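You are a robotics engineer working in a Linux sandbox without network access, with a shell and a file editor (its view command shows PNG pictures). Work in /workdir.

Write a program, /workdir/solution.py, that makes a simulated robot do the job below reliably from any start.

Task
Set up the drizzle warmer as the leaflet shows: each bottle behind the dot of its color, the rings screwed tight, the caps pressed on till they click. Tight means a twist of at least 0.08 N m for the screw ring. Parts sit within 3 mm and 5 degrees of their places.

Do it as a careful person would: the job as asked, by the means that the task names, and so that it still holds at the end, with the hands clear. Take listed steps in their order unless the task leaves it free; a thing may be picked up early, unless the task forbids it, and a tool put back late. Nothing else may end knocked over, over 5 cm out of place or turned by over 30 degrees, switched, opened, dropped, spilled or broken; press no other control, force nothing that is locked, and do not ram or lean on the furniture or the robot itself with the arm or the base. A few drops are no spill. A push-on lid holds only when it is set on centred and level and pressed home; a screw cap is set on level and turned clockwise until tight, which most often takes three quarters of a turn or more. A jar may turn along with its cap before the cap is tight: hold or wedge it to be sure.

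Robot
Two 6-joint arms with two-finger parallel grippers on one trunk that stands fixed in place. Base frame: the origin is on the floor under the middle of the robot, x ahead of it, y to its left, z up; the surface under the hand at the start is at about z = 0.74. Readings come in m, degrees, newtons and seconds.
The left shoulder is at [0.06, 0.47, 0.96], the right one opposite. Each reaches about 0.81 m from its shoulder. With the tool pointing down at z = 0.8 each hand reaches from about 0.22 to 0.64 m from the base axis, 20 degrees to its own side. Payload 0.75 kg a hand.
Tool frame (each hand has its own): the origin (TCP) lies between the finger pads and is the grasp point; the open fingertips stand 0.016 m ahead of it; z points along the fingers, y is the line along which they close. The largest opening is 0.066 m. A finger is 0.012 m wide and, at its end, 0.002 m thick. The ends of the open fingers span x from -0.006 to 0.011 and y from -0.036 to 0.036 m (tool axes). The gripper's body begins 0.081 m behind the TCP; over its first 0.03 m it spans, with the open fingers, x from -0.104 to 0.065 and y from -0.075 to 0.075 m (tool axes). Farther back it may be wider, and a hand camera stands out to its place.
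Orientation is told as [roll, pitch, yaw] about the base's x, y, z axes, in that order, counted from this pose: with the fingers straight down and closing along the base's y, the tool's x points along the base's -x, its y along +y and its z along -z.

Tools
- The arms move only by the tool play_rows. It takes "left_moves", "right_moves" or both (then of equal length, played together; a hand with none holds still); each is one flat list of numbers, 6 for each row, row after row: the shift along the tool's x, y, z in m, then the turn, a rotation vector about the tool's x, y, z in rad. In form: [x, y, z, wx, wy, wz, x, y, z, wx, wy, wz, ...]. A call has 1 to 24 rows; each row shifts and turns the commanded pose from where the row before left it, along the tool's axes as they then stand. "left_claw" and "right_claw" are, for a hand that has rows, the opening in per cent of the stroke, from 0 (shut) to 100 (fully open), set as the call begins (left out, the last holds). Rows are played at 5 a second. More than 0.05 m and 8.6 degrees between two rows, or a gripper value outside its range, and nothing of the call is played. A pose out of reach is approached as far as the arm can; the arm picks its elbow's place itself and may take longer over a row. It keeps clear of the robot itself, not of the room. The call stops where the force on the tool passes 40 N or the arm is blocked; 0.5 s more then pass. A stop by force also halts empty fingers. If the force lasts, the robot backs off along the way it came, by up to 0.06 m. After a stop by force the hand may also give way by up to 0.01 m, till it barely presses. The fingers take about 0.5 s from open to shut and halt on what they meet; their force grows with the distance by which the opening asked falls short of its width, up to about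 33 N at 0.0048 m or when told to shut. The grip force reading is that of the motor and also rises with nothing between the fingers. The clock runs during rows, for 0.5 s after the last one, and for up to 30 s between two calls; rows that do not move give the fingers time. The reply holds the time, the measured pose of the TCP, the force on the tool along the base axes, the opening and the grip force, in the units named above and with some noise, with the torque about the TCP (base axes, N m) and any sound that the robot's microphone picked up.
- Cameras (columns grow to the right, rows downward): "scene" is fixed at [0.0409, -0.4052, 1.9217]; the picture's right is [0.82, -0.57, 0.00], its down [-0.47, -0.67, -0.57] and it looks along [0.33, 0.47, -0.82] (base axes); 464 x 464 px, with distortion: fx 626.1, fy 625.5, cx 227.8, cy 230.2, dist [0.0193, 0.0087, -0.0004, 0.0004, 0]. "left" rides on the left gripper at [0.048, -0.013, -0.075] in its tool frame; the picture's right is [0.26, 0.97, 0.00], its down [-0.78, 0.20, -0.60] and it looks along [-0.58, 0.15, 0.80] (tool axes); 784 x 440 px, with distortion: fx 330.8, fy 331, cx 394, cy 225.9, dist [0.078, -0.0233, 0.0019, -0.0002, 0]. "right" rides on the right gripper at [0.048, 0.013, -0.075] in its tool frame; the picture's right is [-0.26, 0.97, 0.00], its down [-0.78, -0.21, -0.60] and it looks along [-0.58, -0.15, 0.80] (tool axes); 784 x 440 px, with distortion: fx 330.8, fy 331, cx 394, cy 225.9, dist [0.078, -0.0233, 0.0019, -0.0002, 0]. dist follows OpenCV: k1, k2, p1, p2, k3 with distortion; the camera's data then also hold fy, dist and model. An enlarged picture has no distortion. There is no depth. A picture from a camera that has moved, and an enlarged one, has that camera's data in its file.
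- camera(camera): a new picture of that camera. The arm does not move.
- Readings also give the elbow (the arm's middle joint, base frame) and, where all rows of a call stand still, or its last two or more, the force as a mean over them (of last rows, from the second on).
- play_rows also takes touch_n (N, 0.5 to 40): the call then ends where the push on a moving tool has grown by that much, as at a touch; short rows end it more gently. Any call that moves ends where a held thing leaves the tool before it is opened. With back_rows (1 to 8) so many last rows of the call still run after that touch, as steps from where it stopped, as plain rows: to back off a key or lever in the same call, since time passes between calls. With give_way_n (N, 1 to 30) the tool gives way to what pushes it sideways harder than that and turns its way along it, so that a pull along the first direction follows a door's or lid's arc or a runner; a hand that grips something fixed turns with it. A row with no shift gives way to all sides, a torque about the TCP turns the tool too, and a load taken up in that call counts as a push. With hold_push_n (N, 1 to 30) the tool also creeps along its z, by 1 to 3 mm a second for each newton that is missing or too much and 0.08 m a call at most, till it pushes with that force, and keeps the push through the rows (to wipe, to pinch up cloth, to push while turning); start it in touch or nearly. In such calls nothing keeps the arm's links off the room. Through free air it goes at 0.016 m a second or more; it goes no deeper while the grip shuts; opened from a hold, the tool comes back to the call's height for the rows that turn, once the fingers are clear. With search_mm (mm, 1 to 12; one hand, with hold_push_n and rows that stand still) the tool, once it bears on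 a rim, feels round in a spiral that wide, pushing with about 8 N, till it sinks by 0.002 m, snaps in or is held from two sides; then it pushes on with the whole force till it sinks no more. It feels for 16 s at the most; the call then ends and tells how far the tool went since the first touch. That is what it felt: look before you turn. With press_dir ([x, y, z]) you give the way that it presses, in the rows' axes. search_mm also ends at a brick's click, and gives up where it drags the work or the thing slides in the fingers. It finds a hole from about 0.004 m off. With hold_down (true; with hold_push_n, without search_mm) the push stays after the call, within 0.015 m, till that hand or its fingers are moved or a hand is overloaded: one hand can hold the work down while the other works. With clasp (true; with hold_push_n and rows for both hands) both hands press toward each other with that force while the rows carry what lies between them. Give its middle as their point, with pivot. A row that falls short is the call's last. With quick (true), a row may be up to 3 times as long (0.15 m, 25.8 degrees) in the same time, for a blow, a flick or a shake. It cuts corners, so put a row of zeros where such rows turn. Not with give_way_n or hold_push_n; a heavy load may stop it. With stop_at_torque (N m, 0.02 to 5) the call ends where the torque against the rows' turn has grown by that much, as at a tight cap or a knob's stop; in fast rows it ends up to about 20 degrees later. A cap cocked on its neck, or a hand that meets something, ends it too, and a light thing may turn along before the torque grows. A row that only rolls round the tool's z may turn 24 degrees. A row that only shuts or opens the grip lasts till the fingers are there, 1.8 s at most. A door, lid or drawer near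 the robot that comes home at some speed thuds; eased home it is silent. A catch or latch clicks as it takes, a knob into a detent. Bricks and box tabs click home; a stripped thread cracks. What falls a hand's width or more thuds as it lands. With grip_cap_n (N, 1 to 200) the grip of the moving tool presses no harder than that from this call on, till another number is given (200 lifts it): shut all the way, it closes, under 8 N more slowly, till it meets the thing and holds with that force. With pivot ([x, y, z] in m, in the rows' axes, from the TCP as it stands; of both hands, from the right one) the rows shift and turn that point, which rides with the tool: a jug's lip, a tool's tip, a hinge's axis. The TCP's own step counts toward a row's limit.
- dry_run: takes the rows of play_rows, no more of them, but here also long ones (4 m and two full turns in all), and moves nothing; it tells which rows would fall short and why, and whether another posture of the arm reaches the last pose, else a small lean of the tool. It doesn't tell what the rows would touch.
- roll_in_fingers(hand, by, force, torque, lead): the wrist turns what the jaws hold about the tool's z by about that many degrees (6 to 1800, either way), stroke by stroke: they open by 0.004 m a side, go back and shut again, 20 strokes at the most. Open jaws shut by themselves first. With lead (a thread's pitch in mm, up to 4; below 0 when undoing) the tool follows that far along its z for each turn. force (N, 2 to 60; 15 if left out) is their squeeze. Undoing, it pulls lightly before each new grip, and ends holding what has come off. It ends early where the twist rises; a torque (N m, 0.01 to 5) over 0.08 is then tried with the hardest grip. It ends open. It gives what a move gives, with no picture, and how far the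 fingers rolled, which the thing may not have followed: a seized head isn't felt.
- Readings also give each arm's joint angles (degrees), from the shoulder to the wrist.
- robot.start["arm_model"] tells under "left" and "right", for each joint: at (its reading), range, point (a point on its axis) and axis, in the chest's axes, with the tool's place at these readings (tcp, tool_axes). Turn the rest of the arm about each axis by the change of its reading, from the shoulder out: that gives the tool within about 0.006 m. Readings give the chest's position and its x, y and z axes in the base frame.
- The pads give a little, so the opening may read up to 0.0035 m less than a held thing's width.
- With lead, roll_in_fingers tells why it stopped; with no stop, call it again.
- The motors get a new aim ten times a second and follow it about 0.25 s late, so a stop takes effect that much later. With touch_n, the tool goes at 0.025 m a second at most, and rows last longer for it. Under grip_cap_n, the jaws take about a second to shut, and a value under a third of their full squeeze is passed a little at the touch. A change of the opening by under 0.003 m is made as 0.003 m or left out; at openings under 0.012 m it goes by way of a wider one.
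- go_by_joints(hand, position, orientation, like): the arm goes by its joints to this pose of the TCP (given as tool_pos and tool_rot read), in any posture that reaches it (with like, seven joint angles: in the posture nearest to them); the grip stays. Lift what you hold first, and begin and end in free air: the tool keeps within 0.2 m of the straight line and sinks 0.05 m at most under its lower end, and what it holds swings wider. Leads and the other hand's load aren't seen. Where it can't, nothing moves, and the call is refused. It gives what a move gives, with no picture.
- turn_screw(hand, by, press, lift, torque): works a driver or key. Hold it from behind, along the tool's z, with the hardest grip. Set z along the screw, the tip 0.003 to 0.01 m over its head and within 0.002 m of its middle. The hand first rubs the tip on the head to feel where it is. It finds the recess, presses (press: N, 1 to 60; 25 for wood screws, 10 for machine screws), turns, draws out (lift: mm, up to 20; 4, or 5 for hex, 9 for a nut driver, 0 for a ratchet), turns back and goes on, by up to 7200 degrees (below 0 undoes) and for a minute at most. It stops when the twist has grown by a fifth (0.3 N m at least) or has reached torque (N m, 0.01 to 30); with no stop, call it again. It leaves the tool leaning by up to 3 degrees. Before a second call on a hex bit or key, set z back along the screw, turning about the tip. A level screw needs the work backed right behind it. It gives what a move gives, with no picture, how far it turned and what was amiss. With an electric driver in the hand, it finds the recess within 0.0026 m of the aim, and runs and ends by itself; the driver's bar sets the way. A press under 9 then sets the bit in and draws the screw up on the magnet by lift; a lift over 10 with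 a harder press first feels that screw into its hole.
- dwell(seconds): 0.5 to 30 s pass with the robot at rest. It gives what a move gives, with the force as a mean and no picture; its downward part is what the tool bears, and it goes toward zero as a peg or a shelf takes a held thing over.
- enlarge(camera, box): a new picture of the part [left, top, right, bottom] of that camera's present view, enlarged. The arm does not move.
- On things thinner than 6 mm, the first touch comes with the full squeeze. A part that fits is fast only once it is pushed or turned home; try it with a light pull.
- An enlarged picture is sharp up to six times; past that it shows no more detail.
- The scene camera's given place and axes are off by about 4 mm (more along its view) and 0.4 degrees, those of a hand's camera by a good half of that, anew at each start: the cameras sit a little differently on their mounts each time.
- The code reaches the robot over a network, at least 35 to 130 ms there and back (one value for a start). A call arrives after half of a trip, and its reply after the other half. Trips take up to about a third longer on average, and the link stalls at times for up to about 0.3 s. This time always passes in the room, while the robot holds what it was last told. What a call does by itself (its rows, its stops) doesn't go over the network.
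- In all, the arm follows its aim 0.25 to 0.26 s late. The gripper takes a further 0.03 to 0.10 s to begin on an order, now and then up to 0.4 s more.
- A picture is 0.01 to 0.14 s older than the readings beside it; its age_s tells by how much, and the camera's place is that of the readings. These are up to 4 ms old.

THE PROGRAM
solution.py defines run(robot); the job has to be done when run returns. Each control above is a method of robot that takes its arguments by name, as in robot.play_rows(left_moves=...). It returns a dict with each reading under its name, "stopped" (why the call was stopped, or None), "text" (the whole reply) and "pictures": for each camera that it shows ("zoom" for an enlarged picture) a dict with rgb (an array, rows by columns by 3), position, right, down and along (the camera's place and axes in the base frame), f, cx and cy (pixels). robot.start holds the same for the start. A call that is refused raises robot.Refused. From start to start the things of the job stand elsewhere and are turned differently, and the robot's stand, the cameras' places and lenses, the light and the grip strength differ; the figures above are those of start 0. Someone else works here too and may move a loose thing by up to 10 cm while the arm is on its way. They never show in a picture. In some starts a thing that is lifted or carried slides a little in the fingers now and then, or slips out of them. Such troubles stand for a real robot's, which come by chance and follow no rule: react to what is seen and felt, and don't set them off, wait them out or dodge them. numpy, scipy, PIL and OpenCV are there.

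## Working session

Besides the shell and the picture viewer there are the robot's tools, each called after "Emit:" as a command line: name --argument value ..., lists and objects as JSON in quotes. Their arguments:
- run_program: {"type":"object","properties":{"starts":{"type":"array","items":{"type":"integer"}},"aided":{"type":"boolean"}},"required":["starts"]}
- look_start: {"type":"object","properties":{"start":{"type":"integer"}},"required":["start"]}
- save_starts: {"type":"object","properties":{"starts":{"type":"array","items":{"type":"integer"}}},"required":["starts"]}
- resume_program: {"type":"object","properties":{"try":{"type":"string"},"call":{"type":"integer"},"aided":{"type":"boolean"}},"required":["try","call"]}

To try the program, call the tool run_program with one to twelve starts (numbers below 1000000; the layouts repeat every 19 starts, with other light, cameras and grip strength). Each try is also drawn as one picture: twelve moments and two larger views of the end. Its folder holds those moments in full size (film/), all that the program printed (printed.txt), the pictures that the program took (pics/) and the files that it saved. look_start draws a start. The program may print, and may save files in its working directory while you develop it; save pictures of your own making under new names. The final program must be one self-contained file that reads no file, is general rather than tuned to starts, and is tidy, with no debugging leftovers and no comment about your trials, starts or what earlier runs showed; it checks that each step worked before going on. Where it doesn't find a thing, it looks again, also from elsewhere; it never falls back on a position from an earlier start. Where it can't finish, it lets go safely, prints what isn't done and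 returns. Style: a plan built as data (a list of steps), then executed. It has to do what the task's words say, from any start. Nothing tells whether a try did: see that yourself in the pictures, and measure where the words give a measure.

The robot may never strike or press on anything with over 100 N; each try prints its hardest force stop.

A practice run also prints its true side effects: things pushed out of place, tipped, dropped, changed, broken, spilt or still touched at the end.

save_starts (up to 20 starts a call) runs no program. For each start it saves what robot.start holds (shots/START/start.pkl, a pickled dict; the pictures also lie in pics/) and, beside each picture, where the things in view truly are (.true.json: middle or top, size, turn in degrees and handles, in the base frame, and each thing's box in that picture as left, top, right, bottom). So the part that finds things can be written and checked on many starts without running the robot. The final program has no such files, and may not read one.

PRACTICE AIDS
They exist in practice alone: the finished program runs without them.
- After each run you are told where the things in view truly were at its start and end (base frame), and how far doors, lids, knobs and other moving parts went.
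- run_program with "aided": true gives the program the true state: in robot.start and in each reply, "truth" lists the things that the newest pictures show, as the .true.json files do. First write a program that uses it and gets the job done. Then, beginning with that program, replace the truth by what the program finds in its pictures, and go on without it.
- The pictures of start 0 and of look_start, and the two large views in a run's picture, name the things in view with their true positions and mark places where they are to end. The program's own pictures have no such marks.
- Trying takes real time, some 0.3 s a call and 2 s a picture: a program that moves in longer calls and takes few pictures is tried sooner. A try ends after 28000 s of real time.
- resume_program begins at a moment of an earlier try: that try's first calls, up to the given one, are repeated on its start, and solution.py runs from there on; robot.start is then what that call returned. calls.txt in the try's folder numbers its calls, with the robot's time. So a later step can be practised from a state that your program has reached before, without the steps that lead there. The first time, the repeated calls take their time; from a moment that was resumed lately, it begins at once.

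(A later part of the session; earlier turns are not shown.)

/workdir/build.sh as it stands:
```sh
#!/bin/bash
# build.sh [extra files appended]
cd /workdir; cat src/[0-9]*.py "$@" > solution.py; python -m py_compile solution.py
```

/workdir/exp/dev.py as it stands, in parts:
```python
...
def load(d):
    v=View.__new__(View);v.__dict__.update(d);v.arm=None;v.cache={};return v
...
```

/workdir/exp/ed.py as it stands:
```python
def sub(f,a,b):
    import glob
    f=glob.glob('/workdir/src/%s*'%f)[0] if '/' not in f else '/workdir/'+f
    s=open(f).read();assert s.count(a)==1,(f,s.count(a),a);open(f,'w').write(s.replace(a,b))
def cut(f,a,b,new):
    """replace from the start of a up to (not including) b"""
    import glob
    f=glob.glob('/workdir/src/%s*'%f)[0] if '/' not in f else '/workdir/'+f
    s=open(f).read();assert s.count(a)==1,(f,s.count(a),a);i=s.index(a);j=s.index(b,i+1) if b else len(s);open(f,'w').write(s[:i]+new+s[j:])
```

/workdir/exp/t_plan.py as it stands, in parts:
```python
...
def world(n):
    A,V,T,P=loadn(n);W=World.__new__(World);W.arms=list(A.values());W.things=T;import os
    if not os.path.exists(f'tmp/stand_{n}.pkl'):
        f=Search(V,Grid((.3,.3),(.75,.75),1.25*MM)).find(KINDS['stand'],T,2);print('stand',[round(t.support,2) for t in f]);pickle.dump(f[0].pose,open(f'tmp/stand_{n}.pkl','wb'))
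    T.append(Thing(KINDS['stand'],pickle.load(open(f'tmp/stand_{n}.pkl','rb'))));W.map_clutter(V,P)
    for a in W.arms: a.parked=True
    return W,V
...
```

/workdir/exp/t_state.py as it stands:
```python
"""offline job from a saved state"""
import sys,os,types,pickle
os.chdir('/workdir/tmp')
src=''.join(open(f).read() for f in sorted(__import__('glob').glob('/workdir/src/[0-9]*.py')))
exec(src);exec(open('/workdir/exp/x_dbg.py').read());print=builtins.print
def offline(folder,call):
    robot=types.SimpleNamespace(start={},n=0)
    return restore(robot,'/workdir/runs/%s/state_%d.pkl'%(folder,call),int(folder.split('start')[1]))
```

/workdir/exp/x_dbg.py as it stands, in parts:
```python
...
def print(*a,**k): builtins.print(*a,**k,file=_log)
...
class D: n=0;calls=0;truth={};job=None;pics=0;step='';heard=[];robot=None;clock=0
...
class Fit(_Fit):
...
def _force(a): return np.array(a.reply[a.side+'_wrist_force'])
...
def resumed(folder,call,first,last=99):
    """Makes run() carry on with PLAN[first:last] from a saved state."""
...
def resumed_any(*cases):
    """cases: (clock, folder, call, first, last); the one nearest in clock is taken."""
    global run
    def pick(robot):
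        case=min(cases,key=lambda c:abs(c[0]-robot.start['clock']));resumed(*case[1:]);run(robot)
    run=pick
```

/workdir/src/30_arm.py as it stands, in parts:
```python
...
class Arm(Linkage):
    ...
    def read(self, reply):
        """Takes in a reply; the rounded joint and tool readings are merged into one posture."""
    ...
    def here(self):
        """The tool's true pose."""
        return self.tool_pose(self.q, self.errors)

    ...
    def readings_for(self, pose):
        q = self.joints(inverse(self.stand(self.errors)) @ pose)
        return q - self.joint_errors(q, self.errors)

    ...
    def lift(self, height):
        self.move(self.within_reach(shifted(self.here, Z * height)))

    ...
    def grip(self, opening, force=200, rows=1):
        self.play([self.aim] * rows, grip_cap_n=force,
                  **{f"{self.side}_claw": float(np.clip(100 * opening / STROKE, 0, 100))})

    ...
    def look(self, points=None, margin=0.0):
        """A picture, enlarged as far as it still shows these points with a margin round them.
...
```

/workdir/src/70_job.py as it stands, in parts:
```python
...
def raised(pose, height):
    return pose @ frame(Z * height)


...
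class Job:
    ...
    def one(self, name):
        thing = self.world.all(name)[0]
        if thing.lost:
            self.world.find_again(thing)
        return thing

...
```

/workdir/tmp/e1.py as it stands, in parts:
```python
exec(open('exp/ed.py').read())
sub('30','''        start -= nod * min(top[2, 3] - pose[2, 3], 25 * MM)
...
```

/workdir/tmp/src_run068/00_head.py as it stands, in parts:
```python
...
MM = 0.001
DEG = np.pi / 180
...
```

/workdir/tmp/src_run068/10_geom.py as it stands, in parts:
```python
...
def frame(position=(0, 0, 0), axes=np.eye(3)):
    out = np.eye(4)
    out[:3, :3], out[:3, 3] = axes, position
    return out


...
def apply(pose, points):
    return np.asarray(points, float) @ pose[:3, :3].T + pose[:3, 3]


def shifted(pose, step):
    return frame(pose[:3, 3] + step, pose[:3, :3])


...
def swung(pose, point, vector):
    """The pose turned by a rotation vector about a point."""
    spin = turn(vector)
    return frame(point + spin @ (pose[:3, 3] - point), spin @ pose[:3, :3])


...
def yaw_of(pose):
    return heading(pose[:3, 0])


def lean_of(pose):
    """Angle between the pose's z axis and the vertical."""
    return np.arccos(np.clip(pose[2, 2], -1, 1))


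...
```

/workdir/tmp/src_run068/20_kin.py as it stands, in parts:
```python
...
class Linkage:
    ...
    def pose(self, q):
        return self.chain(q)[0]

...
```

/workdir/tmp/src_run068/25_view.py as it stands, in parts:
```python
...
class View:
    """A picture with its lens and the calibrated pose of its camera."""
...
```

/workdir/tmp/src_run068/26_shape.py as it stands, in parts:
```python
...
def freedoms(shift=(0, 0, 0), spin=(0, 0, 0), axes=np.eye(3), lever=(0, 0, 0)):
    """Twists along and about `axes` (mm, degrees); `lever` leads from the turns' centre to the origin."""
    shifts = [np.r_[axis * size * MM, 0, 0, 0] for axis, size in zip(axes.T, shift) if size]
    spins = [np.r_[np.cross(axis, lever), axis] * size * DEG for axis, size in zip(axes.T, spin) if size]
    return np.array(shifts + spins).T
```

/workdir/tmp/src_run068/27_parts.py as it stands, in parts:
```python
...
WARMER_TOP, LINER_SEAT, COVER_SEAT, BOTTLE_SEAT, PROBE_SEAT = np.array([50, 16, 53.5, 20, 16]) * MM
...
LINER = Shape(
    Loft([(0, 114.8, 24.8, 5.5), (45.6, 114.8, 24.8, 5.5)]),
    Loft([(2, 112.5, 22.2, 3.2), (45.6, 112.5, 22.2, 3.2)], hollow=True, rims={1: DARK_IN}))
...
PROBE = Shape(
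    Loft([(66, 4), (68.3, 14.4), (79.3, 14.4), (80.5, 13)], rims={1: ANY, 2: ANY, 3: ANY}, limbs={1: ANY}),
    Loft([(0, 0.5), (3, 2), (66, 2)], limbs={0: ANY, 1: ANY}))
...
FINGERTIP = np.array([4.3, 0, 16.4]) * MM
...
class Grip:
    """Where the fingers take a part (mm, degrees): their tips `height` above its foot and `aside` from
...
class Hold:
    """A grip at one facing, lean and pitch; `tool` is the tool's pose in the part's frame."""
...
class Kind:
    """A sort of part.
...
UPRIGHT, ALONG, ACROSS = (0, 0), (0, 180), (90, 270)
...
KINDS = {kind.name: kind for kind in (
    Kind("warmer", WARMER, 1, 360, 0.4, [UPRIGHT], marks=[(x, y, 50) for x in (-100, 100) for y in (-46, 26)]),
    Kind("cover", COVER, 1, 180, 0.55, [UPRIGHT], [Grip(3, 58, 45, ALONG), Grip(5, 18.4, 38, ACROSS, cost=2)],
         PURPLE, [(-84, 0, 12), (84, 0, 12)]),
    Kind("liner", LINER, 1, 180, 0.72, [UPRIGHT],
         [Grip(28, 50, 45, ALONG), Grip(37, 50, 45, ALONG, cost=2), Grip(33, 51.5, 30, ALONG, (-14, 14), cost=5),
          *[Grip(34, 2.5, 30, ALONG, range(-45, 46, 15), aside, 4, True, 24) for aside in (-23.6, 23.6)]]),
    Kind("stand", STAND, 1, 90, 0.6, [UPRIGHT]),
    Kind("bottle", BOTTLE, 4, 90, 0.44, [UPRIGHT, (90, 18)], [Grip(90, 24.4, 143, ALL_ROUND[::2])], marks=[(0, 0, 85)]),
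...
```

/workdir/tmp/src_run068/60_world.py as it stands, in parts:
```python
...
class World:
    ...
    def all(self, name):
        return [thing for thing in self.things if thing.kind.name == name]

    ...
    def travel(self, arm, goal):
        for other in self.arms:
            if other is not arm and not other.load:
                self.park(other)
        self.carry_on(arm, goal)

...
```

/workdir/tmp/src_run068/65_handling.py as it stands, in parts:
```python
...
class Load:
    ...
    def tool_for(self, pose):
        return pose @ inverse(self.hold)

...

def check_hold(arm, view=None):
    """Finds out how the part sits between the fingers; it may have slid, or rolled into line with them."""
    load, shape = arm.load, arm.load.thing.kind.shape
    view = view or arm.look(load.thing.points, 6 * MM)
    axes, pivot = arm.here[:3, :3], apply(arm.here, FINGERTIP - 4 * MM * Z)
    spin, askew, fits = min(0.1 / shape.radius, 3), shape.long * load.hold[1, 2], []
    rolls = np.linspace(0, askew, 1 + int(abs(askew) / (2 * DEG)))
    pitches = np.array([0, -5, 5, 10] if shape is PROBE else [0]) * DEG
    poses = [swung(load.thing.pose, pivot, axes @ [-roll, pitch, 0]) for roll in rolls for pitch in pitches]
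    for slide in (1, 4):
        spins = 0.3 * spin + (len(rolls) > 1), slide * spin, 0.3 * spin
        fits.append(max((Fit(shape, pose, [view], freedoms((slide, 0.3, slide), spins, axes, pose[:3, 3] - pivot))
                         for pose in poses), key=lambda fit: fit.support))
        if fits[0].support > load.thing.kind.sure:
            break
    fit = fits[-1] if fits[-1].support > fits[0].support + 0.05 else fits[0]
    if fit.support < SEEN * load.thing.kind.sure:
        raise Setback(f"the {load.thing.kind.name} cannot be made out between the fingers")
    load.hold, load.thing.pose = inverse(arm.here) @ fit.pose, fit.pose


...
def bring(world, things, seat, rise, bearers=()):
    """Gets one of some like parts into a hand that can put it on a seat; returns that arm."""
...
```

```bash
cd /workdir && cat > exp/t_l2.py <<'EOF'
exec(open('/workdir/exp/t_state.py').read())
for folder,call in (('068_start135',102),('068_start154',101),('068_start148',102)):
  job=offline(folder,call);arm=job.world.arms[0];world=job.world
  w=job.one('warmer').pose;print(folder,w[:3,3],yaw_of(w)/DEG,arm.errors[:6]/DEG,arm.errors[6:10]/DEG)
  lin=job.one('liner');print(' liner',lin.pose[:3,3],yaw_of(lin.pose)/DEG)
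  for level in (LINER_SEAT,WARMER_TOP-10*MM,WARMER_TOP+20*MM):
    seat=raised(w,level)
    print(' level',level)
    for lean in (0,14,20):
      best=[]
      for facing in (0,180):
        for sgn in (1,-1):
          for pitch in (0,15,30):
            for along in (-50,0,50):
              h=Hold(Grip(33,51.5,30),facing,lean*sgn,pitch);t=seat@frame(X*along*MM)@h.tool
              q=arm.readings_for(t);best.append((round(q[1]/DEG,1),round(q[2]/DEG,1),facing,lean*sgn,pitch,along))
      best.sort();print('   lean',lean,[(float(b[0]),float(b[1]),*b[2:]) for b in best[:4]])
    for facing in (90,270):
      for aside in (-113.6,113.6):
        out=[]
        for pitch in (15,22.5,30,37.5,45):
          t=seat@Hold(Grip(36,2.5,45,aside=aside),facing,0,pitch).tool;q=arm.readings_for(t);out.append((q[[1,2,3,4]]/DEG).round().astype(int).tolist())
        print('   end',facing,aside,out)
EOF
python exp/t_l2.py; ls runs/068_start154/ | head -80 | tr '\n' ' '
```

```text
068_start135 [ 0.6  0.2  0.7] -102.78349547715715 [-0.2  0.1 -0.3  1.0  2.0  0.0] [-0.0  0.0  0.0  0.1]
 liner [ 0.5  0.2  0.7] 87.11157088400613
 level 0.016
   lean 0 [(74.4, 11.8, 180, 0, 0, -50), (74.4, 11.8, 180, 0, 0, -50), (74.5, 11.8, 0, 0, 0, -50), (74.5, 11.8, 0, 0, 0, -50)]
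   lean 14 [(54.6, 53.3, 0, 14, 15, -50), (55.9, 49.8, 180, -14, 0, -50), (56.4, 48.8, 0, 14, 0, -50), (56.6, 53.0, 0, 14, 30, -50)]
   lean 20 [(50.2, 63.3, 0, 20, 15, -50), (51.0, 60.7, 180, -20, 0, -50), (51.4, 59.8, 0, 20, 0, -50), (52.1, 59.6, 0, 20, 15, 0)]
   end 90 -113.6 [[75, 12, 6, 78], [71, 21, 10, 67], [60, 44, 17, 48], [56, 56, 28, 36], [53, 65, 46, 28]]
   end 90 113.6 [[53, 54, 1, 56], [48, 67, 2, 42], [44, 76, 5, 28], [42, 84, 12, 15], [41, 91, 48, 4]]
   end 270 -113.6 [[75, 12, -2, 107], [76, 12, -3, 113], [77, 12, -3, 120], [78, 12, -4, 126], [79, 12, -5, 132]]
   end 270 113.6 [[75, 12, -7, 105], [76, 12, -10, 111], [77, 12, -13, 117], [78, 12, -16, 123], [79, 12, -20, 129]]
 level 0.04
   lean 0 [(72.2, 11.8, 180, 0, 0, -50), (72.2, 11.8, 180, 0, 0, -50), (72.3, 11.8, 0, 0, 0, -50), (72.3, 11.8, 0, 0, 0, -50)]
   lean 14 [(52.7, 52.2, 0, 14, 15, -50), (54.1, 48.6, 180, -14, 0, -50), (54.5, 52.4, 0, 14, 30, -50), (54.6, 47.5, 0, 14, 0, -50)]
   lean 20 [(48.1, 62.5, 0, 20, 15, -50), (49.0, 59.8, 180, -20, 0, -50), (49.4, 58.9, 0, 20, 0, -50), (50.0, 58.8, 0, 20, 15, 0)]
   end 90 -113.6 [[73, 12, 6, 81], [73, 12, 10, 73], [58, 43, 17, 51], [53, 56, 27, 39], [51, 65, 43, 30]]
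   end 90 113.6 [[51, 53, 1, 59], [46, 66, 2, 45], [42, 76, 5, 31], [39, 84, 10, 18], [38, 91, 33, 6]]
   end 270 -113.6 [[73, 12, -2, 109], [74, 12, -3, 115], [75, 12, -4, 122], [76, 12, -4, 128], [77, 12, -5, 134]]
   end 270 113.6 [[73, 12, -7, 107], [74, 12, -10, 113], [75, 12, -13, 119], [76, 12, -17, 125], [78, 12, -20, 130]]
 level 0.07
   lean 0 [(69.5, 11.8, 180, 0, 0, -50), (69.5, 11.8, 180, 0, 0, -50), (69.6, 11.8, 0, 0, 0, -50), (69.6, 11.8, 0, 0, 0, -50)]
   lean 14 [(50.8, 50.1, 0, 14, 15, -50), (52.3, 50.8, 0, 14, 30, -50), (52.4, 46.1, 180, -14, 0, -50), (53.0, 44.9, 0, 14, 0, -50)]
   lean 20 [(45.8, 60.9, 0, 20, 15, -50), (46.8, 58.0, 180, -20, 0, -50), (47.3, 57.1, 0, 20, 0, -50), (47.8, 57.0, 0, 20, 15, 0)]
   end 90 -113.6 [[70, 12, 6, 83], [70, 12, 10, 76], [56, 41, 16, 55], [51, 55, 25, 42], [48, 64, 39, 33]]
   end 90 113.6 [[50, 50, 1, 63], [43, 64, 2, 49], [39, 74, 4, 35], [36, 83, 8, 22], [34, 90, 22, 10]]
   end 270 -113.6 [[70, 12, -2, 111], [71, 12, -3, 118], [72, 12, -4, 124], [74, 12, -4, 130], [75, 12, -5, 136]]
   end 270 113.6 [[71, 12, -7, 109], [72, 12, -10, 115], [73, 12, -14, 121], [74, 12, -17, 127], [75, 12, -21, 132]]
068_start154 [ 0.6  0.2  0.7] -102.79650929780439 [-0.3 -0.0 -0.3  1.0  2.0  0.0] [-0.0  0.0  0.0  0.0]
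 liner [ 0.5  0.2  0.7] 87.08534806581447
 level 0.016
   lean 0 [(74.4, 11.7, 0, 0, 0, -50), (74.4, 11.7, 0, 0, 0, -50), (74.4, 11.7, 180, 0, 0, -50), (74.4, 11.7, 180, 0, 0, -50)]
   lean 14 [(54.6, 53.3, 0, 14, 15, -50), (55.8, 49.8, 180, -14, 0, -50), (56.3, 48.8, 0, 14, 0, -50), (56.6, 53.1, 0, 14, 30, -50)]
   lean 20 [(50.2, 63.3, 0, 20, 15, -50), (51.0, 60.7, 180, -20, 0, -50), (51.4, 59.8, 0, 20, 0, -50), (52.1, 59.5, 0, 20, 15, 0)]
   end 90 -113.6 [[75, 12, 6, 78], [71, 20, 10, 67], [60, 44, 17, 48], [56, 56, 29, 36], [53, 65, 46, 28]]
   end 90 113.6 [[53, 54, 1, 56], [48, 67, 2, 42], [44, 76, 5, 28], [42, 84, 12, 15], [41, 91, 49, 4]]
   end 270 -113.6 [[75, 12, -2, 107], [76, 12, -3, 113], [77, 12, -3, 120], [78, 12, -4, 126], [79, 12, -5, 132]]
   end 270 113.6 [[75, 12, -7, 105], [76, 12, -10, 111], [77, 12, -13, 117], [78, 12, -16, 123], [79, 12, -20, 129]]
 level 0.04
   lean 0 [(72.2, 11.7, 180, 0, 0, -50), (72.2, 11.7, 180, 0, 0, -50), (72.3, 11.7, 0, 0, 0, -50), (72.3, 11.7, 0, 0, 0, -50)]
   lean 14 [(52.7, 52.2, 0, 14, 15, -50), (54.0, 48.6, 180, -14, 0, -50), (54.4, 52.5, 0, 14, 30, -50), (54.6, 47.5, 0, 14, 0, -50)]
   lean 20 [(48.0, 62.5, 0, 20, 15, -50), (48.9, 59.8, 180, -20, 0, -50), (49.4, 58.9, 0, 20, 0, -50), (50.0, 58.7, 0, 20, 15, 0)]
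   end 90 -113.6 [[73, 12, 6, 81], [73, 12, 10, 73], [58, 43, 17, 51], [53, 56, 27, 39], [51, 65, 43, 30]]
   end 90 113.6 [[51, 53, 1, 59], [46, 66, 2, 45], [42, 76, 5, 31], [39, 84, 10, 18], [38, 91, 34, 6]]
   end 270 -113.6 [[73, 12, -2, 109], [74, 12, -3, 115], [75, 12, -4, 122], [76, 12, -4, 128], [77, 12, -5, 134]]
   end 270 113.6 [[73, 12, -7, 107], [74, 12, -10, 113], [75, 12, -13, 119], [76, 12, -17, 125], [78, 12, -20, 130]]
 level 0.07
   lean 0 [(69.5, 11.7, 180, 0, 0, -50), (69.5, 11.7, 180, 0, 0, -50), (69.6, 11.7, 0, 0, 0, -50), (69.6, 11.7, 0, 0, 0, -50)]
   lean 14 [(50.7, 50.1, 0, 14, 15, -50), (52.2, 50.9, 0, 14, 30, -50), (52.3, 46.1, 180, -14, 0, -50), (52.9, 45.0, 0, 14, 0, -50)]
   lean 20 [(45.7, 60.9, 0, 20, 15, -50), (46.8, 58.0, 180, -20, 0, -50), (47.2, 57.1, 0, 20, 0, -50), (47.8, 57.0, 0, 20, 15, 0)]
   end 90 -113.6 [[70, 12, 6, 83], [70, 12, 10, 76], [56, 41, 16, 55], [51, 54, 25, 42], [48, 64, 39, 33]]
   end 90 113.6 [[50, 51, 1, 63], [43, 64, 2, 49], [39, 74, 4, 35], [36, 83, 9, 22], [34, 90, 23, 10]]
   end 270 -113.6 [[70, 12, -2, 111], [71, 12, -3, 118], [72, 12, -4, 124], [74, 12, -4, 130], [75, 12, -5, 136]]
   end 270 113.6 [[71, 12, -7, 109], [72, 12, -10, 115], [73, 12, -14, 121], [74, 12, -17, 127], [75, 12, -21, 132]]
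068_start148 [ 0.6  0.2  0.7] -80.74316608546836 [-0.3  0.3 -0.3 -0.1 -0.7 -4.8] [-0.0 -0.0  0.0  0.0]
 liner [ 0.5  0.1  0.7] 100.0553745273572
 level 0.016
   lean 0 [(55.4, 54.1, 0, 0, 30, -50), (55.4, 54.1, 0, 0, 30, -50), (60.4, 40.4, 0, 0, 15, -50), (60.4, 40.4, 0, 0, 15, -50)]
   lean 14 [(46.9, 72.4, 0, 14, 30, -50), (48.7, 64.7, 0, 14, 15, -50), (51.2, 63.6, 0, 14, 30, 0), (53.7, 53.9, 180, -14, 0, -50)]
   lean 20 [(44.4, 78.6, 0, 20, 30, -50), (45.7, 72.0, 0, 20, 15, -50), (48.5, 70.4, 0, 20, 30, 0), (50.0, 62.6, 180, -20, 0, -50)]
   end 90 -113.6 [[75, 12, 11, 84], [75, 12, 17, 78], [76, 12, 23, 73], [78, 12, 30, 68], [79, 12, 39, 64]]
   end 90 113.6 [[46, 67, 9, 54], [43, 76, 16, 43], [40, 84, 28, 33], [39, 90, 48, 27], [38, 95, 75, 24]]
   end 270 -113.6 [[75, 12, -6, 108], [75, 12, -9, 114], [76, 12, -12, 120], [78, 12, -15, 126], [79, 12, -19, 131]]
   end 270 113.6 [[75, 12, -10, 105], [76, 12, -15, 111], [77, 12, -19, 116], [78, 12, -24, 121], [79, 12, -30, 125]]
 level 0.04
   lean 0 [(53.4, 53.4, 0, 0, 30, -50), (53.4, 53.4, 0, 0, 30, -50), (58.9, 38.7, 0, 0, 15, -50), (58.9, 38.7, 0, 0, 15, -50)]
   lean 14 [(44.5, 71.9, 0, 14, 30, -50), (46.6, 63.8, 0, 14, 15, -50), (49.0, 63.1, 0, 14, 30, 0), (51.8, 52.8, 180, -14, 0, -50)]
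   lean 20 [(41.9, 78.2, 0, 20, 30, -50), (43.4, 71.4, 0, 20, 15, -50), (46.1, 70.0, 0, 20, 30, 0), (47.9, 61.7, 180, -20, 0, -50)]
   end 90 -113.6 [[73, 12, 11, 86], [73, 12, 17, 80], [74, 12, 23, 75], [75, 12, 30, 70], [77, 12, 38, 66]]
   end 90 113.6 [[44, 66, 8, 57], [40, 75, 15, 46], [38, 83, 26, 36], [36, 90, 43, 29], [35, 95, 69, 25]]
   end 270 -113.6 [[72, 12, -6, 110], [73, 12, -9, 116], [74, 12, -12, 122], [76, 12, -16, 128], [77, 12, -19, 133]]
   end 270 113.6 [[73, 12, -10, 107], [74, 12, -15, 112], [75, 12, -20, 117], [76, 12, -25, 122], [77, 12, -30, 127]]
 level 0.07
   lean 0 [(51.2, 51.7, 0, 0, 30, -50), (51.2, 51.7, 0, 0, 30, -50), (57.7, 35.3, 0, 0, 15, -50), (57.7, 35.3, 0, 0, 15, -50)]
   lean 14 [(41.8, 70.8, 0, 14, 30, -50), (44.4, 62.1, 0, 14, 15, -50), (46.5, 61.8, 0, 14, 30, 0), (50.0, 50.5, 180, -14, 0, -50)]
   lean 20 [(39.0, 77.2, 0, 20, 30, -50), (40.9, 69.9, 0, 20, 15, -50), (43.4, 69.0, 0, 20, 30, 0), (45.6, 60.0, 180, -20, 0, -50)]
   end 90 -113.6 [[70, 12, 11, 88], [71, 12, 16, 83], [71, 12, 23, 78], [73, 12, 30, 73], [74, 12, 37, 68]]
   end 90 113.6 [[42, 64, 8, 61], [38, 74, 14, 50], [35, 82, 24, 40], [33, 89, 39, 32], [32, 95, 61, 27]]
   end 270 -113.6 [[70, 12, -6, 113], [71, 12, -9, 119], [72, 12, -13, 125], [73, 12, -16, 130], [75, 12, -20, 136]]
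   end 270 113.6 [[71, 12, -10, 109], [72, 12, -15, 114], [73, 12, -20, 119], [74, 12, -25, 124], [75, 12, -31, 129]]
calls.txt f001_take_liner.jpg f002_check_hold_liner.jpg f003_check_hold_liner.jpg f004_check_hold_liner.jpg f005_check_hold_liner.jpg f006_check_hold_liner.jpg f007_check_hold_liner.jpg f008.pkl f008_check_hold_liner.jpg f009_sight_warmer.jpg f010.pkl f010_check_hold_liner.jpg f011_check_hold_liner.jpg f012_check_hold_liner.jpg f013_check_hold_liner.jpg f014_check_hold_liner.jpg f015_check_hold_liner.jpg f016_sight_warmer.jpg f017.pkl f017_check_hold_liner.jpg f018.pkl f018_check_hold_liner.jpg f019.pkl f019_check_hold_liner.jpg f020.pkl f020_check_hold_liner.jpg f021_check_hold_liner.jpg f022_check_hold_liner.jpg f023_check_hold_liner.jpg f024_check_hold_liner.jpg f025_sight_warmer.jpg f026_check_hold_liner.jpg f027_sight_warmer.jpg f028_sightings_liner.jpg f028_sightings_liner_b.jpg f029.pkl f029_sightings_liner.jpg f029_sightings_liner_b.jpg f030.pkl f030_sightings_liner.jpg f030_sightings_liner_b.jpg f031.pkl f031_sightings_liner.jpg f031_sightings_liner_b.jpg f032.pkl f032_sightings_liner.jpg f032_sightings_liner_b.jpg f033.pkl f033_sightings_liner.jpg f033_sightings_liner_b.jpg f034.pkl f034_sightings_liner.jpg f034_sightings_liner_b.jpg f035.pkl f035_sightings_liner.jpg f035_sightings_liner_b.jpg f036.pkl f036_sightings_liner.jpg f036_sightings_liner_b.jpg f037_take_liner.jpg f038_check_hold_liner.jpg f039_check_hold_liner.jpg f040_take_liner.jpg f041_check_hold_liner.jpg f042_check_hold_liner.jpg f043_check_hold_liner.jpg f044_check_hold_liner.jpg f045_check_hold_liner.jpg f046.pkl f046_check_hold_liner.jpg f047_check_hold_liner.jpg f048_sight_warmer.jpg f049_check_hold_liner.jpg f050_check_hold_liner.jpg f051_check_hold_liner.jpg f052_check_hold_liner.jpg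 f053_check_hold_liner.jpg f054_leave_in_well_liner.jpg f055_take_cover.jpg 
```

View /workdir/runs/068_start154/f009_sight_warmer.jpg

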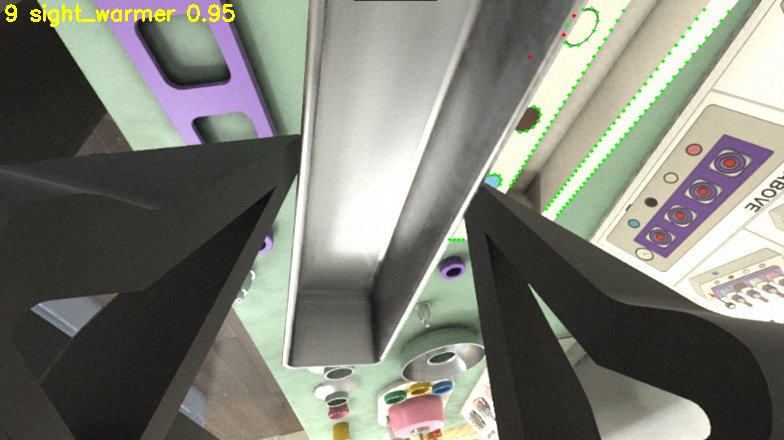

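```bash
cd /workdir && cat src/26_shape.py | sed -n 95,257p; grep -n "class Thing" -A75 src/46_find.py
```

```text
        """Whether the solid stands between points and the eye (both in its own frame)."""
        ways = unit(eye - points)
        reach = norm([self.radius, self.height / 2])
        first = np.maximum(((Z * self.height / 2 - points) * ways).sum(1) - reach, 0)
        steps = np.r_[MARCH, np.linspace(0, 2 * reach, 30)[1:]]
        return self.contains(points[:, None] + ways[:, None] * (first[:, None] + steps)[..., None], slack).any(1)

    def edges(self, eye, spacing):
        return [edge for loft in self.lofts for edge in loft.edges(eye, spacing)]


class Outline:
    """The samples of a posed shape's edges that one view shows."""

    def __init__(self, shape, pose, view, others=(), pixels=6.0):
        eye = apply(inverse(pose), view.eye)
        edges = shape.edges(eye, max(pixels / view.scale(pose[:3, 3]), shape.radius / 45))
        points, tangents, outward = (np.vstack([edge[k] for edge in edges]) for k in range(3))
        cues = np.concatenate([np.full(len(edge[0]), edge[3]) for edge in edges])
        facing = ~shape.hides(points, eye)
        points = apply(pose, points)
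        spots = view.project(points)
        along = unit(view.project(points + 1e-4 * tangents @ pose[:3, :3].T) - spots)
        normals = np.c_[-along[:, 1], along[:, 0]]
        out = ((view.project(points + 1e-4 * outward @ pose[:3, :3].T) - spots) * normals).sum(1)
        shown = facing & view.shows(points, 4)
        if shape is not FINGERTIPS:
            shown &= ~view.behind_fingers(points)
        for other, place in others:
            if shown.any():
                shown[shown] = ~other.hides(apply(inverse(place), points[shown]),
                                            apply(inverse(place), view.eye), -0.7 * MM)
        self.view, self.share = view, shown.sum() / max(facing.sum(), 1)
        self.points, self.spots, self.cues = points[shown], spots[shown], cues[shown]
        self.normals = (normals * np.where(out < 0, -1, 1)[:, None])[shown]
        self.crosswise = shape.long & (abs(outward[shown, 0]) > 0.9)

    def slopes(self, origin, freedom):
        """Pixel motion of every sample for each column of `freedom` (twists about `origin`)."""
        moves = freedom[:3].T[:, None] + np.cross(freedom[3:].T[:, None], self.points - origin)
        return (self.view.project(self.points + 0.01 * moves) - self.spots).transpose(1, 2, 0) / 0.01

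    def nearest_edges(self, reach=4):
        """Distance along each normal to the best edge near the sample, and that edge's clearness."""
        steps = np.arange(-reach - 3, reach + 3.1, 0.5)
        along = self.normals[:, ::-1] * [-1, 1]
        grid = (self.spots[:, None] + steps[:, None] * self.normals[:, None]).astype(np.float32)
        colours = self.view.rgb.astype(np.float32)
        lines = np.mean([cv2.remap(colours, grid + (k * along[:, None]).astype(np.float32), None,
                                   cv2.INTER_LINEAR, borderMode=cv2.BORDER_REPLICATE)
                         for k in (-2, -1, 0, 1, 2)], axis=0)
        change = 2 * ndimage.gaussian_filter1d(lines, 1.6, axis=1, order=1) / (lines.mean(1, keepdims=True) + 20)
        strength = np.where((self.cues == ANY)[:, None], np.linalg.norm(change, axis=2),
                            np.einsum("nkc,nc->nk", change, CUES[self.cues]))
        before, here, after = strength[:, :-2], strength[:, 1:-1], strength[:, 2:]
        peaks = np.where((here >= before) & (here > after), clearness(here, self.view), 0)
        best = (peaks * np.exp(-0.5 * (steps[1:-1] / (0.6 * reach)) ** 2)).argmax(1)
        a, b, c, clear = (values[np.arange(len(best)), best] for values in (before, here, after, peaks))
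        return steps[1:-1][best] + 0.25 * np.clip((c - a) / np.maximum(2 * b - a - c, 1e-6), -1, 1), clear


def clearness(strength, view):
    """Maps an edge's contrast per pixel to 0..1."""
    power = np.maximum(strength, 0) ** 2
    return power / (power + view.faint ** 2)


@functools.lru_cache(12)
def edge_directions(view, cue, shrink):
    """For every direction, how clearly an edge of this cue lies at each pixel."""
    small = cv2.resize(view.rgb, None, fx=1 / shrink, fy=1 / shrink, interpolation=cv2.INTER_AREA)
    smooth = np.log(cv2.GaussianBlur(small.astype(np.float32), (0, 0), 0.9) + 20)
    dx, dy = (cv2.Sobel(smooth, cv2.CV_32F, i, 1 - i, scale=0.125) for i in (1, 0))
    if cue == ANY:
        xx, xy, yy = (dx * dx).sum(2), (dx * dy).sum(2), (dy * dy).sum(2)
        size, angle = np.sqrt(xx + yy), 0.5 * np.arctan2(2 * xy, xx - yy)
    else:
        size, angle = cv2.cartToPolar(dx @ CUES[cue], dy @ CUES[cue])
    clear = 255 * clearness(size, view) * (0.4 + 0.6 * size / (cv2.dilate(size, np.ones((3, 3))) + 1e-6))
    agree = (np.cos(angle - k * np.float32(2 * np.pi / BINS)) for k in range(BINS))
    return np.array([(clear * np.square(np.square(a * a * (a > 0) if cue else a * a))).astype(np.uint8) for a in agree])


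def edge_maps(view, cue, shrink, slack):
    """Like edge_directions, for edges within `slack` of each pixel."""
    maps, box = edge_directions(view, cue, shrink), (2 * slack + 1,) * 2
    return np.array([cv2.blur(cv2.dilate(m, np.ones(box)), box) for m in maps]) if slack else maps


def search(outlines, origin, freedom):
    """Coarse to fine: the mix of the freedoms that lays most samples on edges."""
    random = np.random.default_rng(0)
    outlines = [o for o in outlines if len(o.points)]
    slopes = [o.slopes(origin, freedom) for o in outlines]
    sway = np.sqrt(np.vstack([(s ** 2).sum(1) for s in slopes]).mean(0))
    trials = 1.3 * random.normal(size=(3000, len(sway)))
    blur = max(norm(sway) / 7, 1.0)
    for _ in range(5):
        score, count = -0.006 * (trials ** 2).sum(1), sum(min(len(o.points), 160) for o in outlines)
        for outline, slope in zip(outlines, slopes):
            some = np.linspace(0, len(slope) - 1, min(len(slope), 160)).astype(int)
            shrink = 2 if outline.view.focal[0] > 600 or blur > 3 else 1
            bins = np.round(np.arctan2(*outline.normals[some].T[::-1]) * BINS / (2 * np.pi)).astype(int) % BINS
            spots = (outline.spots[some, :, None] + slope[some] @ trials.T + 0.5) / shrink
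            for cue in set(outline.cues[some]):
                maps = edge_maps(outline.view, cue, shrink, int(blur / shrink))
                own = outline.cues[some] == cue
                u, v = (np.clip(spots[own, k], 0, maps.shape[2 - k] - 1).astype(int) for k in (0, 1))
                score += maps[bins[own, None], v, u].sum(0) / (255.0 * count)
        best = trials[np.argsort(-score)[:60]]
        jitter = np.minimum(0.8 * blur / np.maximum(sway, 1e-6), 0.4)
        trials = np.vstack([best, np.repeat(best, 24, 0) + jitter * random.normal(size=(1440, len(sway)))])
        blur = max(blur * 0.55, 0.7)
    return best[0]


class Fit:
    """A shape fitted to views, starting from `pose` and free along the 1-sigma twists in `freedom`.

    `support` is the share of the shown outline that lies on edges; a long shape's ends have to agree too.
    `share` tells how much of the outline shows.
    """

    def __init__(self, shape, pose, views, freedom, others=(), coarse=True):
        self.pose, self.support, self.share = pose, 0.0, 0.0
        origin, state = pose[:3, 3], np.zeros(freedom.shape[1])
        for reach in ([None] if coarse else []) + [4, 3, 2, 2]:
            self.outlines = [o for o in (Outline(shape, self.pose, v, others) for v in views) if len(o.points)]
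            if sum(len(o.points) for o in self.outlines) < 12:
                self.support = 0.0
                return
            if reach is None:
                state = search(self.outlines, origin, freedom)
            else:
                state = self.refined(state, freedom, reach)
            self.pose = nudged(pose, freedom @ state)
        self.share = max(o.share for o in self.outlines)

    def refined(self, state, freedom, reach):
        slope = np.vstack([np.einsum("nak,na->nk", o.slopes(self.pose[:3, 3], freedom), o.normals)
                           for o in self.outlines])
        gap, clear = np.hstack([o.nearest_edges(reach) for o in self.outlines])
        near = np.concatenate([np.full(len(o.points), np.hypot(0.7, 0.1 * MM * o.view.scale(self.pose[:3, 3])))
                               for o in self.outlines])
        change = np.zeros(len(state))
        for _ in range(4):
            agree = clear / (1 + ((gap - slope @ change) / near) ** 2) ** 2
            weight = agree / near ** 2 * min(1, 60 / len(gap))
            normal = slope.T @ (slope * weight[:, None]) + np.eye(len(state))
            change = np.linalg.solve(normal, slope.T @ (weight * gap) - state)
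        match = clear / (1 + ((gap - slope @ change) / (1.5 * near)) ** 4)
        crosswise = match[np.concatenate([o.crosswise for o in self.outlines])]
        self.support = float(min(match.mean(), 2 * crosswise.mean() if len(crosswise) > 5 else 1))
        return state + change


def freedoms(shift=(0, 0, 0), spin=(0, 0, 0), axes=np.eye(3), lever=(0, 0, 0)):
    """Twists along and about `axes` (mm, degrees); `lever` leads from the turns' centre to the origin."""
    shifts = [np.r_[axis * size * MM, 0, 0, 0] for axis, size in zip(axes.T, shift) if size]
    spins = [np.r_[np.cross(axis, lever), axis] * size * DEG for axis, size in zip(axes.T, spin) if size]
    return np.array(shifts + spins).T


10:class Thing:
11-    """A part of the kit.
12-
13-    `support` tells how well its outline was seen, `slot` which dot it belongs to, `seat` where it is being put.
14-    """
15-
16-    def __init__(self, kind, pose, support=1.0):
17-        self.kind, self.pose, self.support = kind, pose, support
18-        self.slot, self.seat, self.placed, self.lost = None, None, False, False
19-
20-    @property
21-    def points(self):
22-        return apply(self.pose, self.kind.shape.surface)
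23-
24-    @property
25-    def middle(self):
26-        return apply(self.pose, Z * self.kind.shape.height / 2)
27-
28-    @property
29-    def solid(self):
30-        return self.kind.shape, self.pose
31-
32-    @property
33-    def at_rest(self):
34-        """Whether it lies flat on the table."""
35-        return any(abs(self.pose[2, 2] - rest[2, 2]) < 0.03 and abs(self.pose[2, 3] - TABLE - rest[2, 3]) < 3 * MM
36-                   for rest in self.kind.rests)
37-
38-    def shown_by(self, fit):
39-        """Whether a fit shows the thing; a weak one counts only right where the thing is expected."""
40-        return fit.support > self.kind.sure * (SEEN if norm((fit.pose - self.pose)[:3, 3]) < 3.5 * MM else 0.85)
41-
42-    def covers(self, points, margin=0.0):
43-        """Whether points lie over the thing's bounding box, grown by a margin."""
44-        shape, offset = self.kind.shape, (np.asarray(points) - self.middle) * [1, 1, 0]
45-        if lean_of(self.pose) % np.pi < 20 * DEG and not self.kind.period:
46-            return np.linalg.norm(offset, axis=-1) < shape.radius + margin
47-        return np.all(abs(offset @ self.pose[:3, :3]) < np.r_[shape.half, shape.height / 2] + margin, axis=-1)
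48-
49-
50-def best_views(views, point, count, steep=0.0):
51-    """The views that show a point largest and most steeply."""
52-    def worth(view):
53-        shown = view.shows(point, 10) and not view.behind_fingers(point[None])[0]
54-        rise = unit(view.eye - point)[2]
55-        return shown * (rise > steep) * min(view.scale(point), 3000) * rise ** 2
56-    return [view for view in sorted(views, key=worth, reverse=True)[:count] if worth(view) > 0]
57-
58-
59-def on_table(thing, shift):
60-    """Freedoms of a thing that rests on the table, `shift` mm from where it is thought to be."""
61-    shape, standing = thing.kind.shape, abs(thing.pose[2, 2]) > 0.9
62-    spin = 0 if standing and not thing.kind.period else 0.08 * shift / max(shape.radius, shape.height / 2)
63-    return freedoms((shift, shift, 0.3), (0, 0, spin), lever=-thing.pose[:3, 2] * shape.height / 2)
64-
65-
66-def anyhow(thing, shift):
67-    """Freedoms of a thing that may lie in any way, `shift` mm from where it is thought to be."""
68-    shape, axes = thing.kind.shape, thing.pose[:3, :3]
69-    levers = np.hypot([shape.half[1], shape.half[0], shape.half[0]], shape.height / 4)
70-    spins = shift * MM / DEG / levers * [1, 1, bool(thing.kind.period)]
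71-    return freedoms([shift] * 3, spins, axes, -axes[:, 2] * shape.height * (1 if shape.long else 0.5))
72-
73-
74-def righted(thing, views):
75-    """A thing's pose; for a cap whose dark mouth shows at the wrong end, that pose turned end for end."""
76-    if thing.kind.name != "cap":
77-        return thing.pose
78-    votes, circle = 0.0, np.c_[np.cos(AROUND), np.sin(AROUND), np.zeros(len(AROUND))][::6]
79-    for view, (level, way) in itertools.product(views, ((0, -1), (CAP.height, 1))):
80-        end = apply(thing.pose, Z * level)
81-        facing = way * unit(view.eye - end) @ thing.pose[:3, 2]
82-        if facing > 0.35 and view.shows(end, 10) and not view.behind_fingers(end[None])[0]:
83-            inner, outer = (np.median(view.colours_at(apply(thing.pose, Z * level + circle * radius)).mean(1))
84-                            for radius in (2 * MM, 5.4 * MM))
85-            votes += way * facing * min(view.scale(end) / 2000, 1) * (np.clip(outer - inner, 0, 0.6) - 0.3)
```

```bash
cd /workdir && cat > exp/x_r.py <<'EOF'
D.more=400;D.keep=True
KINDS['liner']=Kind("liner", LINER, 1, 180, 0.72, [UPRIGHT],[Grip(26, 2.5, 23, ACROSS, aside=aside, slack=20) for aside in (-113.6,113.6)],pitch=15)
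def tr(a,label):
    r=a.robot.camera(camera=a.side);v=View(r['pictures'][a.side],a);D.n+=1
    cv2.imwrite('v%03d_%s.jpg'%(D.n,label),v.rgb[...,::-1])
    s=a.robot.camera(camera='scene')
    for t in s['truth']:
        if 'liner' in t['name']: print(label,{k:x for k,x in t.items() if k!='box'},'believed',a.load.thing.middle/MM if a.load else None,yaw_of(a.load.thing.pose)/DEG if a.load else None,'open %.1f'%(a.opening/MM),_force(a),a.reply['left_wrist_torque'])
def trial(job):
    w=job.world
    above_seat = raised(job.one("warmer").pose, LINER_SEAT + 12 * MM)
    arm=bring(w,w.all('liner'),above_seat,0.04,w.all('warmer'))
    tr(arm,'lifted20')
    arm.lift(.05);tr(arm,'lifted70')
    arm.robot.dwell(seconds=5);tr(arm,'later')
    w.travel(arm,shifted(arm.load.tool_for(raised(job.one("warmer").pose,WARMER_TOP)),np.array([-.06,0,.08])));tr(arm,'beside')
    w.travel(arm,shifted(arm.load.tool_for(raised(job.one("warmer").pose,WARMER_TOP)),Z*.05));tr(arm,'over')
resumed('068_start135',102,trial)
EOF
./build.sh exp/x_dbg.py exp/x_r.py
```

```text
(no output)
```

Emit:
resume_program --try "068_start135" --call 102 --aided true

```text
start 135: the program ran to its end; ended at 161 s after 31 calls; force stops 0; side effects: ww liner is still touched; picture: runs/071_start135/film.png
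truly, at the start (base frame, m): drizzle warmer middle [0.611, 0.174, 0.765], turned -103.0 degrees; warmer liner middle [0.474, 0.207, 0.763], turned -93.0 degrees; warmer cover middle [0.361, 0.216, 0.746], turned -84.0 degrees; pink candy bottle middle [0.512, 0.404, 0.795], turned -82.0 degrees; piping nozzle middle [0.544, -0.175, 0.756], turned 97.0 degrees; white candy bottle middle [0.416, 0.409, 0.795], turned -77.0 degrees; piping nozzle middle [0.329, -0.038, 0.756], turned 142.0 degrees; chocolate bottle middle [0.457, 0.471, 0.795], turned -85.0 degrees; piping nozzle middle [0.443, 0.052, 0.756], turned -176.0 degrees; blue candy bottle middle [0.337, 0.392, 0.795], turned -88.0 degrees; piping nozzle middle [0.652, -0.077, 0.756], turned -81.0 degrees; candy thermometer middle [0.43, 0.535, 0.749], turned -72.0 degrees; screw ring middle [0.357, 0.022, 0.747], turned -79.0 degrees; tip cap middle [0.486, -0.209, 0.749], turned -74.0 degrees; screw ring middle [0.414, -0.035, 0.747], turned -79.0 degrees; tip cap middle [0.448, -0.17, 0.749], turned -90.0 degrees
truly, at the end (base frame, m): drizzle warmer middle [0.611, 0.174, 0.765], turned -103.0 degrees; warmer liner middle [0.626, 0.171, 0.856], turned -103.0 degrees; warmer cover middle [0.361, 0.216, 0.746], turned -84.0 degrees; pink candy bottle middle [0.512, 0.404, 0.795], turned -82.0 degrees; piping nozzle middle [0.544, -0.175, 0.756], turned 97.0 degrees; piping nozzle middle [0.329, -0.038, 0.756], turned 142.0 degrees; chocolate bottle middle [0.457, 0.471, 0.795], turned -85.0 degrees; piping nozzle middle [0.443, 0.052, 0.756], turned -176.0 degrees; piping nozzle middle [0.652, -0.077, 0.756], turned -81.0 degrees; candy thermometer middle [0.43, 0.535, 0.749], turned -72.0 degrees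; screw ring middle [0.357, 0.022, 0.747], turned -79.0 degrees; tip cap middle [0.486, -0.209, 0.749], turned -74.0 degrees; screw ring middle [0.414, -0.035, 0.747], turned -79.0 degrees; tip cap middle [0.448, -0.17, 0.749], turned -90.0 degrees; screw ring middle [0.47, -0.028, 0.747], turned -113.0 degrees; tip cap middle [0.517, -0.093, 0.747], turned -24.0 degrees
```

```bash
cd /workdir && cat runs/071_start135/log.txt | cut -c1-420; cd runs/071_start135; python -c "
import cv2,glob,numpy as np
f=sorted(glob.glob('v*.jpg'));ims=[cv2.imread(x) for x in (f[0],f[1],f[3],f[4])]
cv2.imwrite('/workdir/tmp/m1.png',np.vstack([np.hstack(ims[:2]),np.hstack(ims[2:])]))"
```

```text
  take liner left [ 469.1  209.4  762.6] lean 0 pitch 15  cost 2.2 -> seat call 102
    f1 take liner sup 0.96 sh 0.32 d [-0.5  0.2  0.3] [ 0.0  0.0  0.2]
    took 2.6 off [-0.1  0.0 -0.2]
lifted20 {'name': 'warmer liner', 'centre': [0.472, 0.208, 0.777], 'size': [0.23, 0.05, 0.046], 'yaw': -93.0, 'tilt': 2, 'foot_top_z': [0.751, 0.803]} believed [ 465.6  210.1  779.2] -93.07119227683181 open 2.6 [ -0.4  -0.2 -10.7] [0.07, -0.29, -0.12]
lifted70 {'name': 'warmer liner', 'centre': [0.47, 0.208, 0.823], 'size': [0.23, 0.05, 0.046], 'yaw': -93.0, 'tilt': 2, 'foot_top_z': [0.796, 0.85]} believed [ 464.1  210.1  825.8] -93.40279627879745 open 2.6 [  0.8   0.1 -10.2] [0.1, -0.34, -0.11]
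later {'name': 'warmer liner', 'centre': [0.472, 0.208, 0.825], 'size': [0.23, 0.05, 0.046], 'yaw': -93.0, 'tilt': 2, 'foot_top_z': [0.798, 0.852]} believed [ 464.1  210.1  825.8] -93.40279627879745 open 2.6 [  0.8   0.1 -10.2] [0.1, -0.34, -0.11]
beside {'name': 'warmer liner', 'centre': [0.565, 0.17, 0.887], 'size': [0.23, 0.05, 0.046], 'yaw': -103.0, 'tilt': 2, 'foot_top_z': [0.86, 0.913]} believed [ 558.1  172.7  889.7] -102.97817693080728 open 2.6 [-17.6   5.9  -2.7] [0.15, -0.36, -0.01]
over {'name': 'warmer liner', 'centre': [0.626, 0.171, 0.856], 'size': [0.23, 0.05, 0.046], 'yaw': -103.0, 'tilt': 2, 'foot_top_z': [0.829, 0.882]} believed [ 619.2  173.7  858.9] -102.79969229893916 open 2.6 [-23.1   7.6  -3.0] [0.14, -0.34, 0.02]
calls 133 clock 160.6 real 26
```

View /workdir/tmp/m1.png

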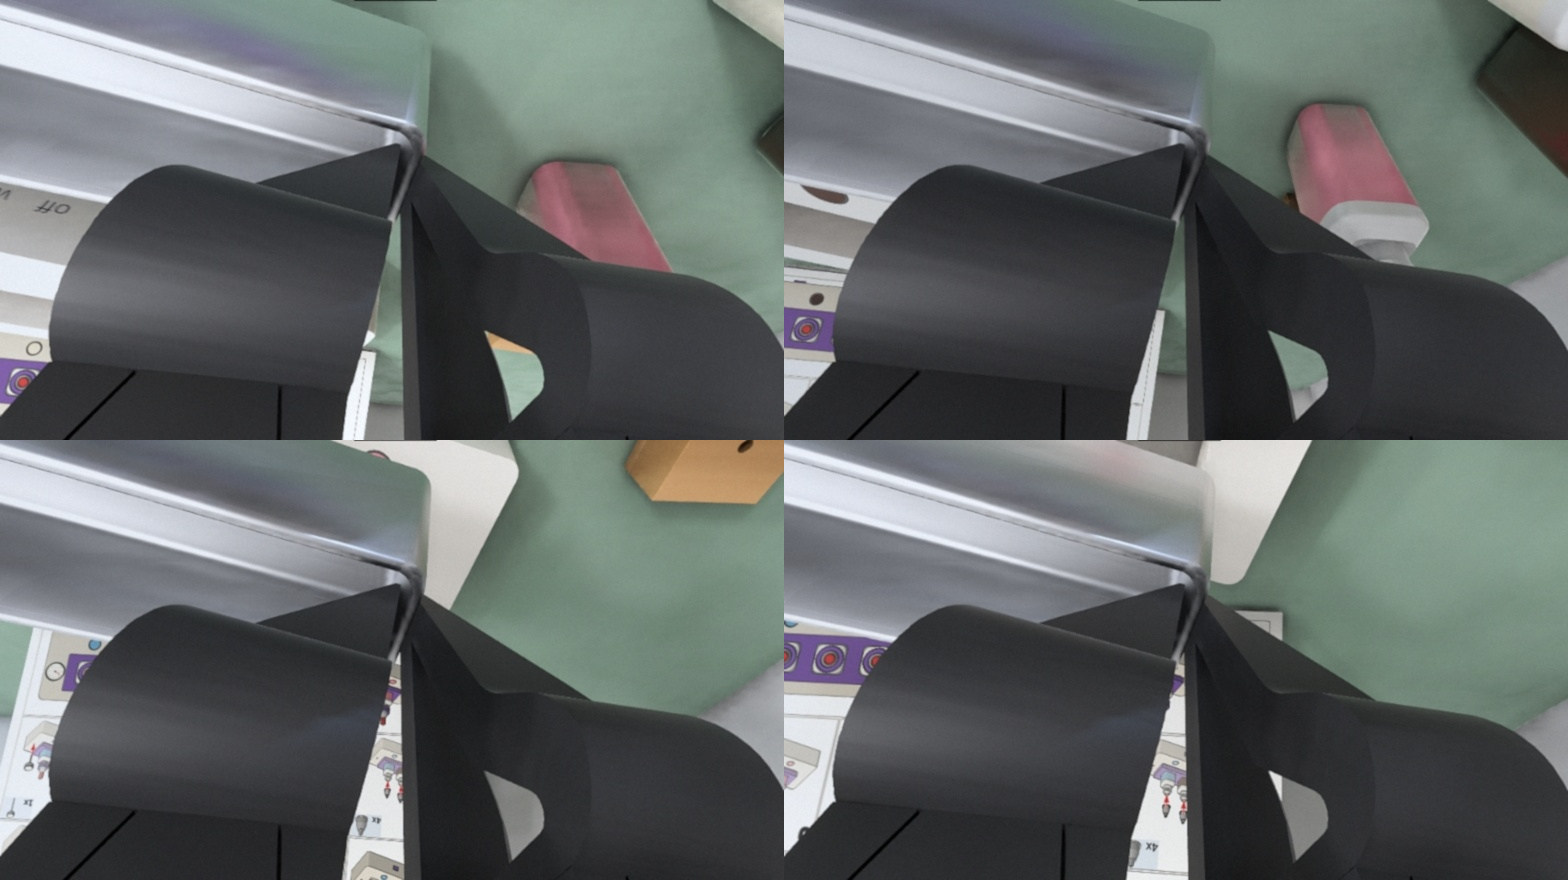

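```bash
cd /workdir && cat > tmp/e2.py <<'EOF'
exec(open('exp/ed.py').read())
sub('27','''         [Grip(28, 50, 45, ALONG), Grip(37, 50, 45, ALONG, cost=2), Grip(33, 51.5, 30, ALONG, (-14, 14), cost=5),
''','''         [Grip(28, 50, 45, ALONG), Grip(37, 50, 45, ALONG, cost=2),
          *[Grip(26, 2.5, 23, ACROSS, aside=aside, cost=5, slack=20) for aside in (-113.6, 113.6)],
''')
cut('65','def check_hold','    fit = fits[-1] if','''def check_hold(arm, view=None):
    """Finds out how the part sits between the fingers; it may have slid, or droop from a pinched wall."""
    load, shape = arm.load, arm.load.thing.kind.shape
    view = view or arm.look(load.thing.points, 6 * MM)
    axes, pivot = arm.here[:3, :3], apply(arm.here, FINGERTIP - 4 * MM * Z)
    spin, fits = min(0.1 / shape.radius, 3), []
    poses = [swung(load.thing.pose, pivot, axes[:, 1] * pitch * DEG) for pitch in ([0, -5, 5, 10] if shape is PROBE else [0])]
    for slide in (1, 4):
        spins = 0.3 * spin + 1.2 * load.grip.pinch, slide * spin, 0.3 * spin + 0.4 * load.grip.pinch
        fits.append(max((Fit(shape, pose, [view], freedoms((slide, 0.3, slide), spins, axes, pose[:3, 3] - pivot))
                         for pose in poses), key=lambda fit: fit.support))
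        if fits[0].support > load.thing.kind.sure:
            break
''')
EOF
python tmp/e2.py; cat > exp/x_r.py <<'EOF'
D.more=400;D.keep=True
def tr(a,label):
    s=a.robot.camera(camera='scene')
    for t in s.get('truth',[]):
        if 'liner' in t['name']: print('      TRUE',label,t['centre'],t['yaw'],t['tilt'],t['foot_top_z'],'believed',a.load.thing.middle/MM if a.load else None,'lean %.1f'%(lean_of(a.load.thing.pose)/DEG))
_ti=tip_in
def tip_in(arm,*a): tr(arm,'before');_ti(arm,*a);tr(arm,'after')
resumed_any((132,'068_start135',102,2,3),(140,'068_start154',101,2,3))
EOF
./build.sh exp/x_dbg.py exp/x_r.py
```

```text
(no output)
```

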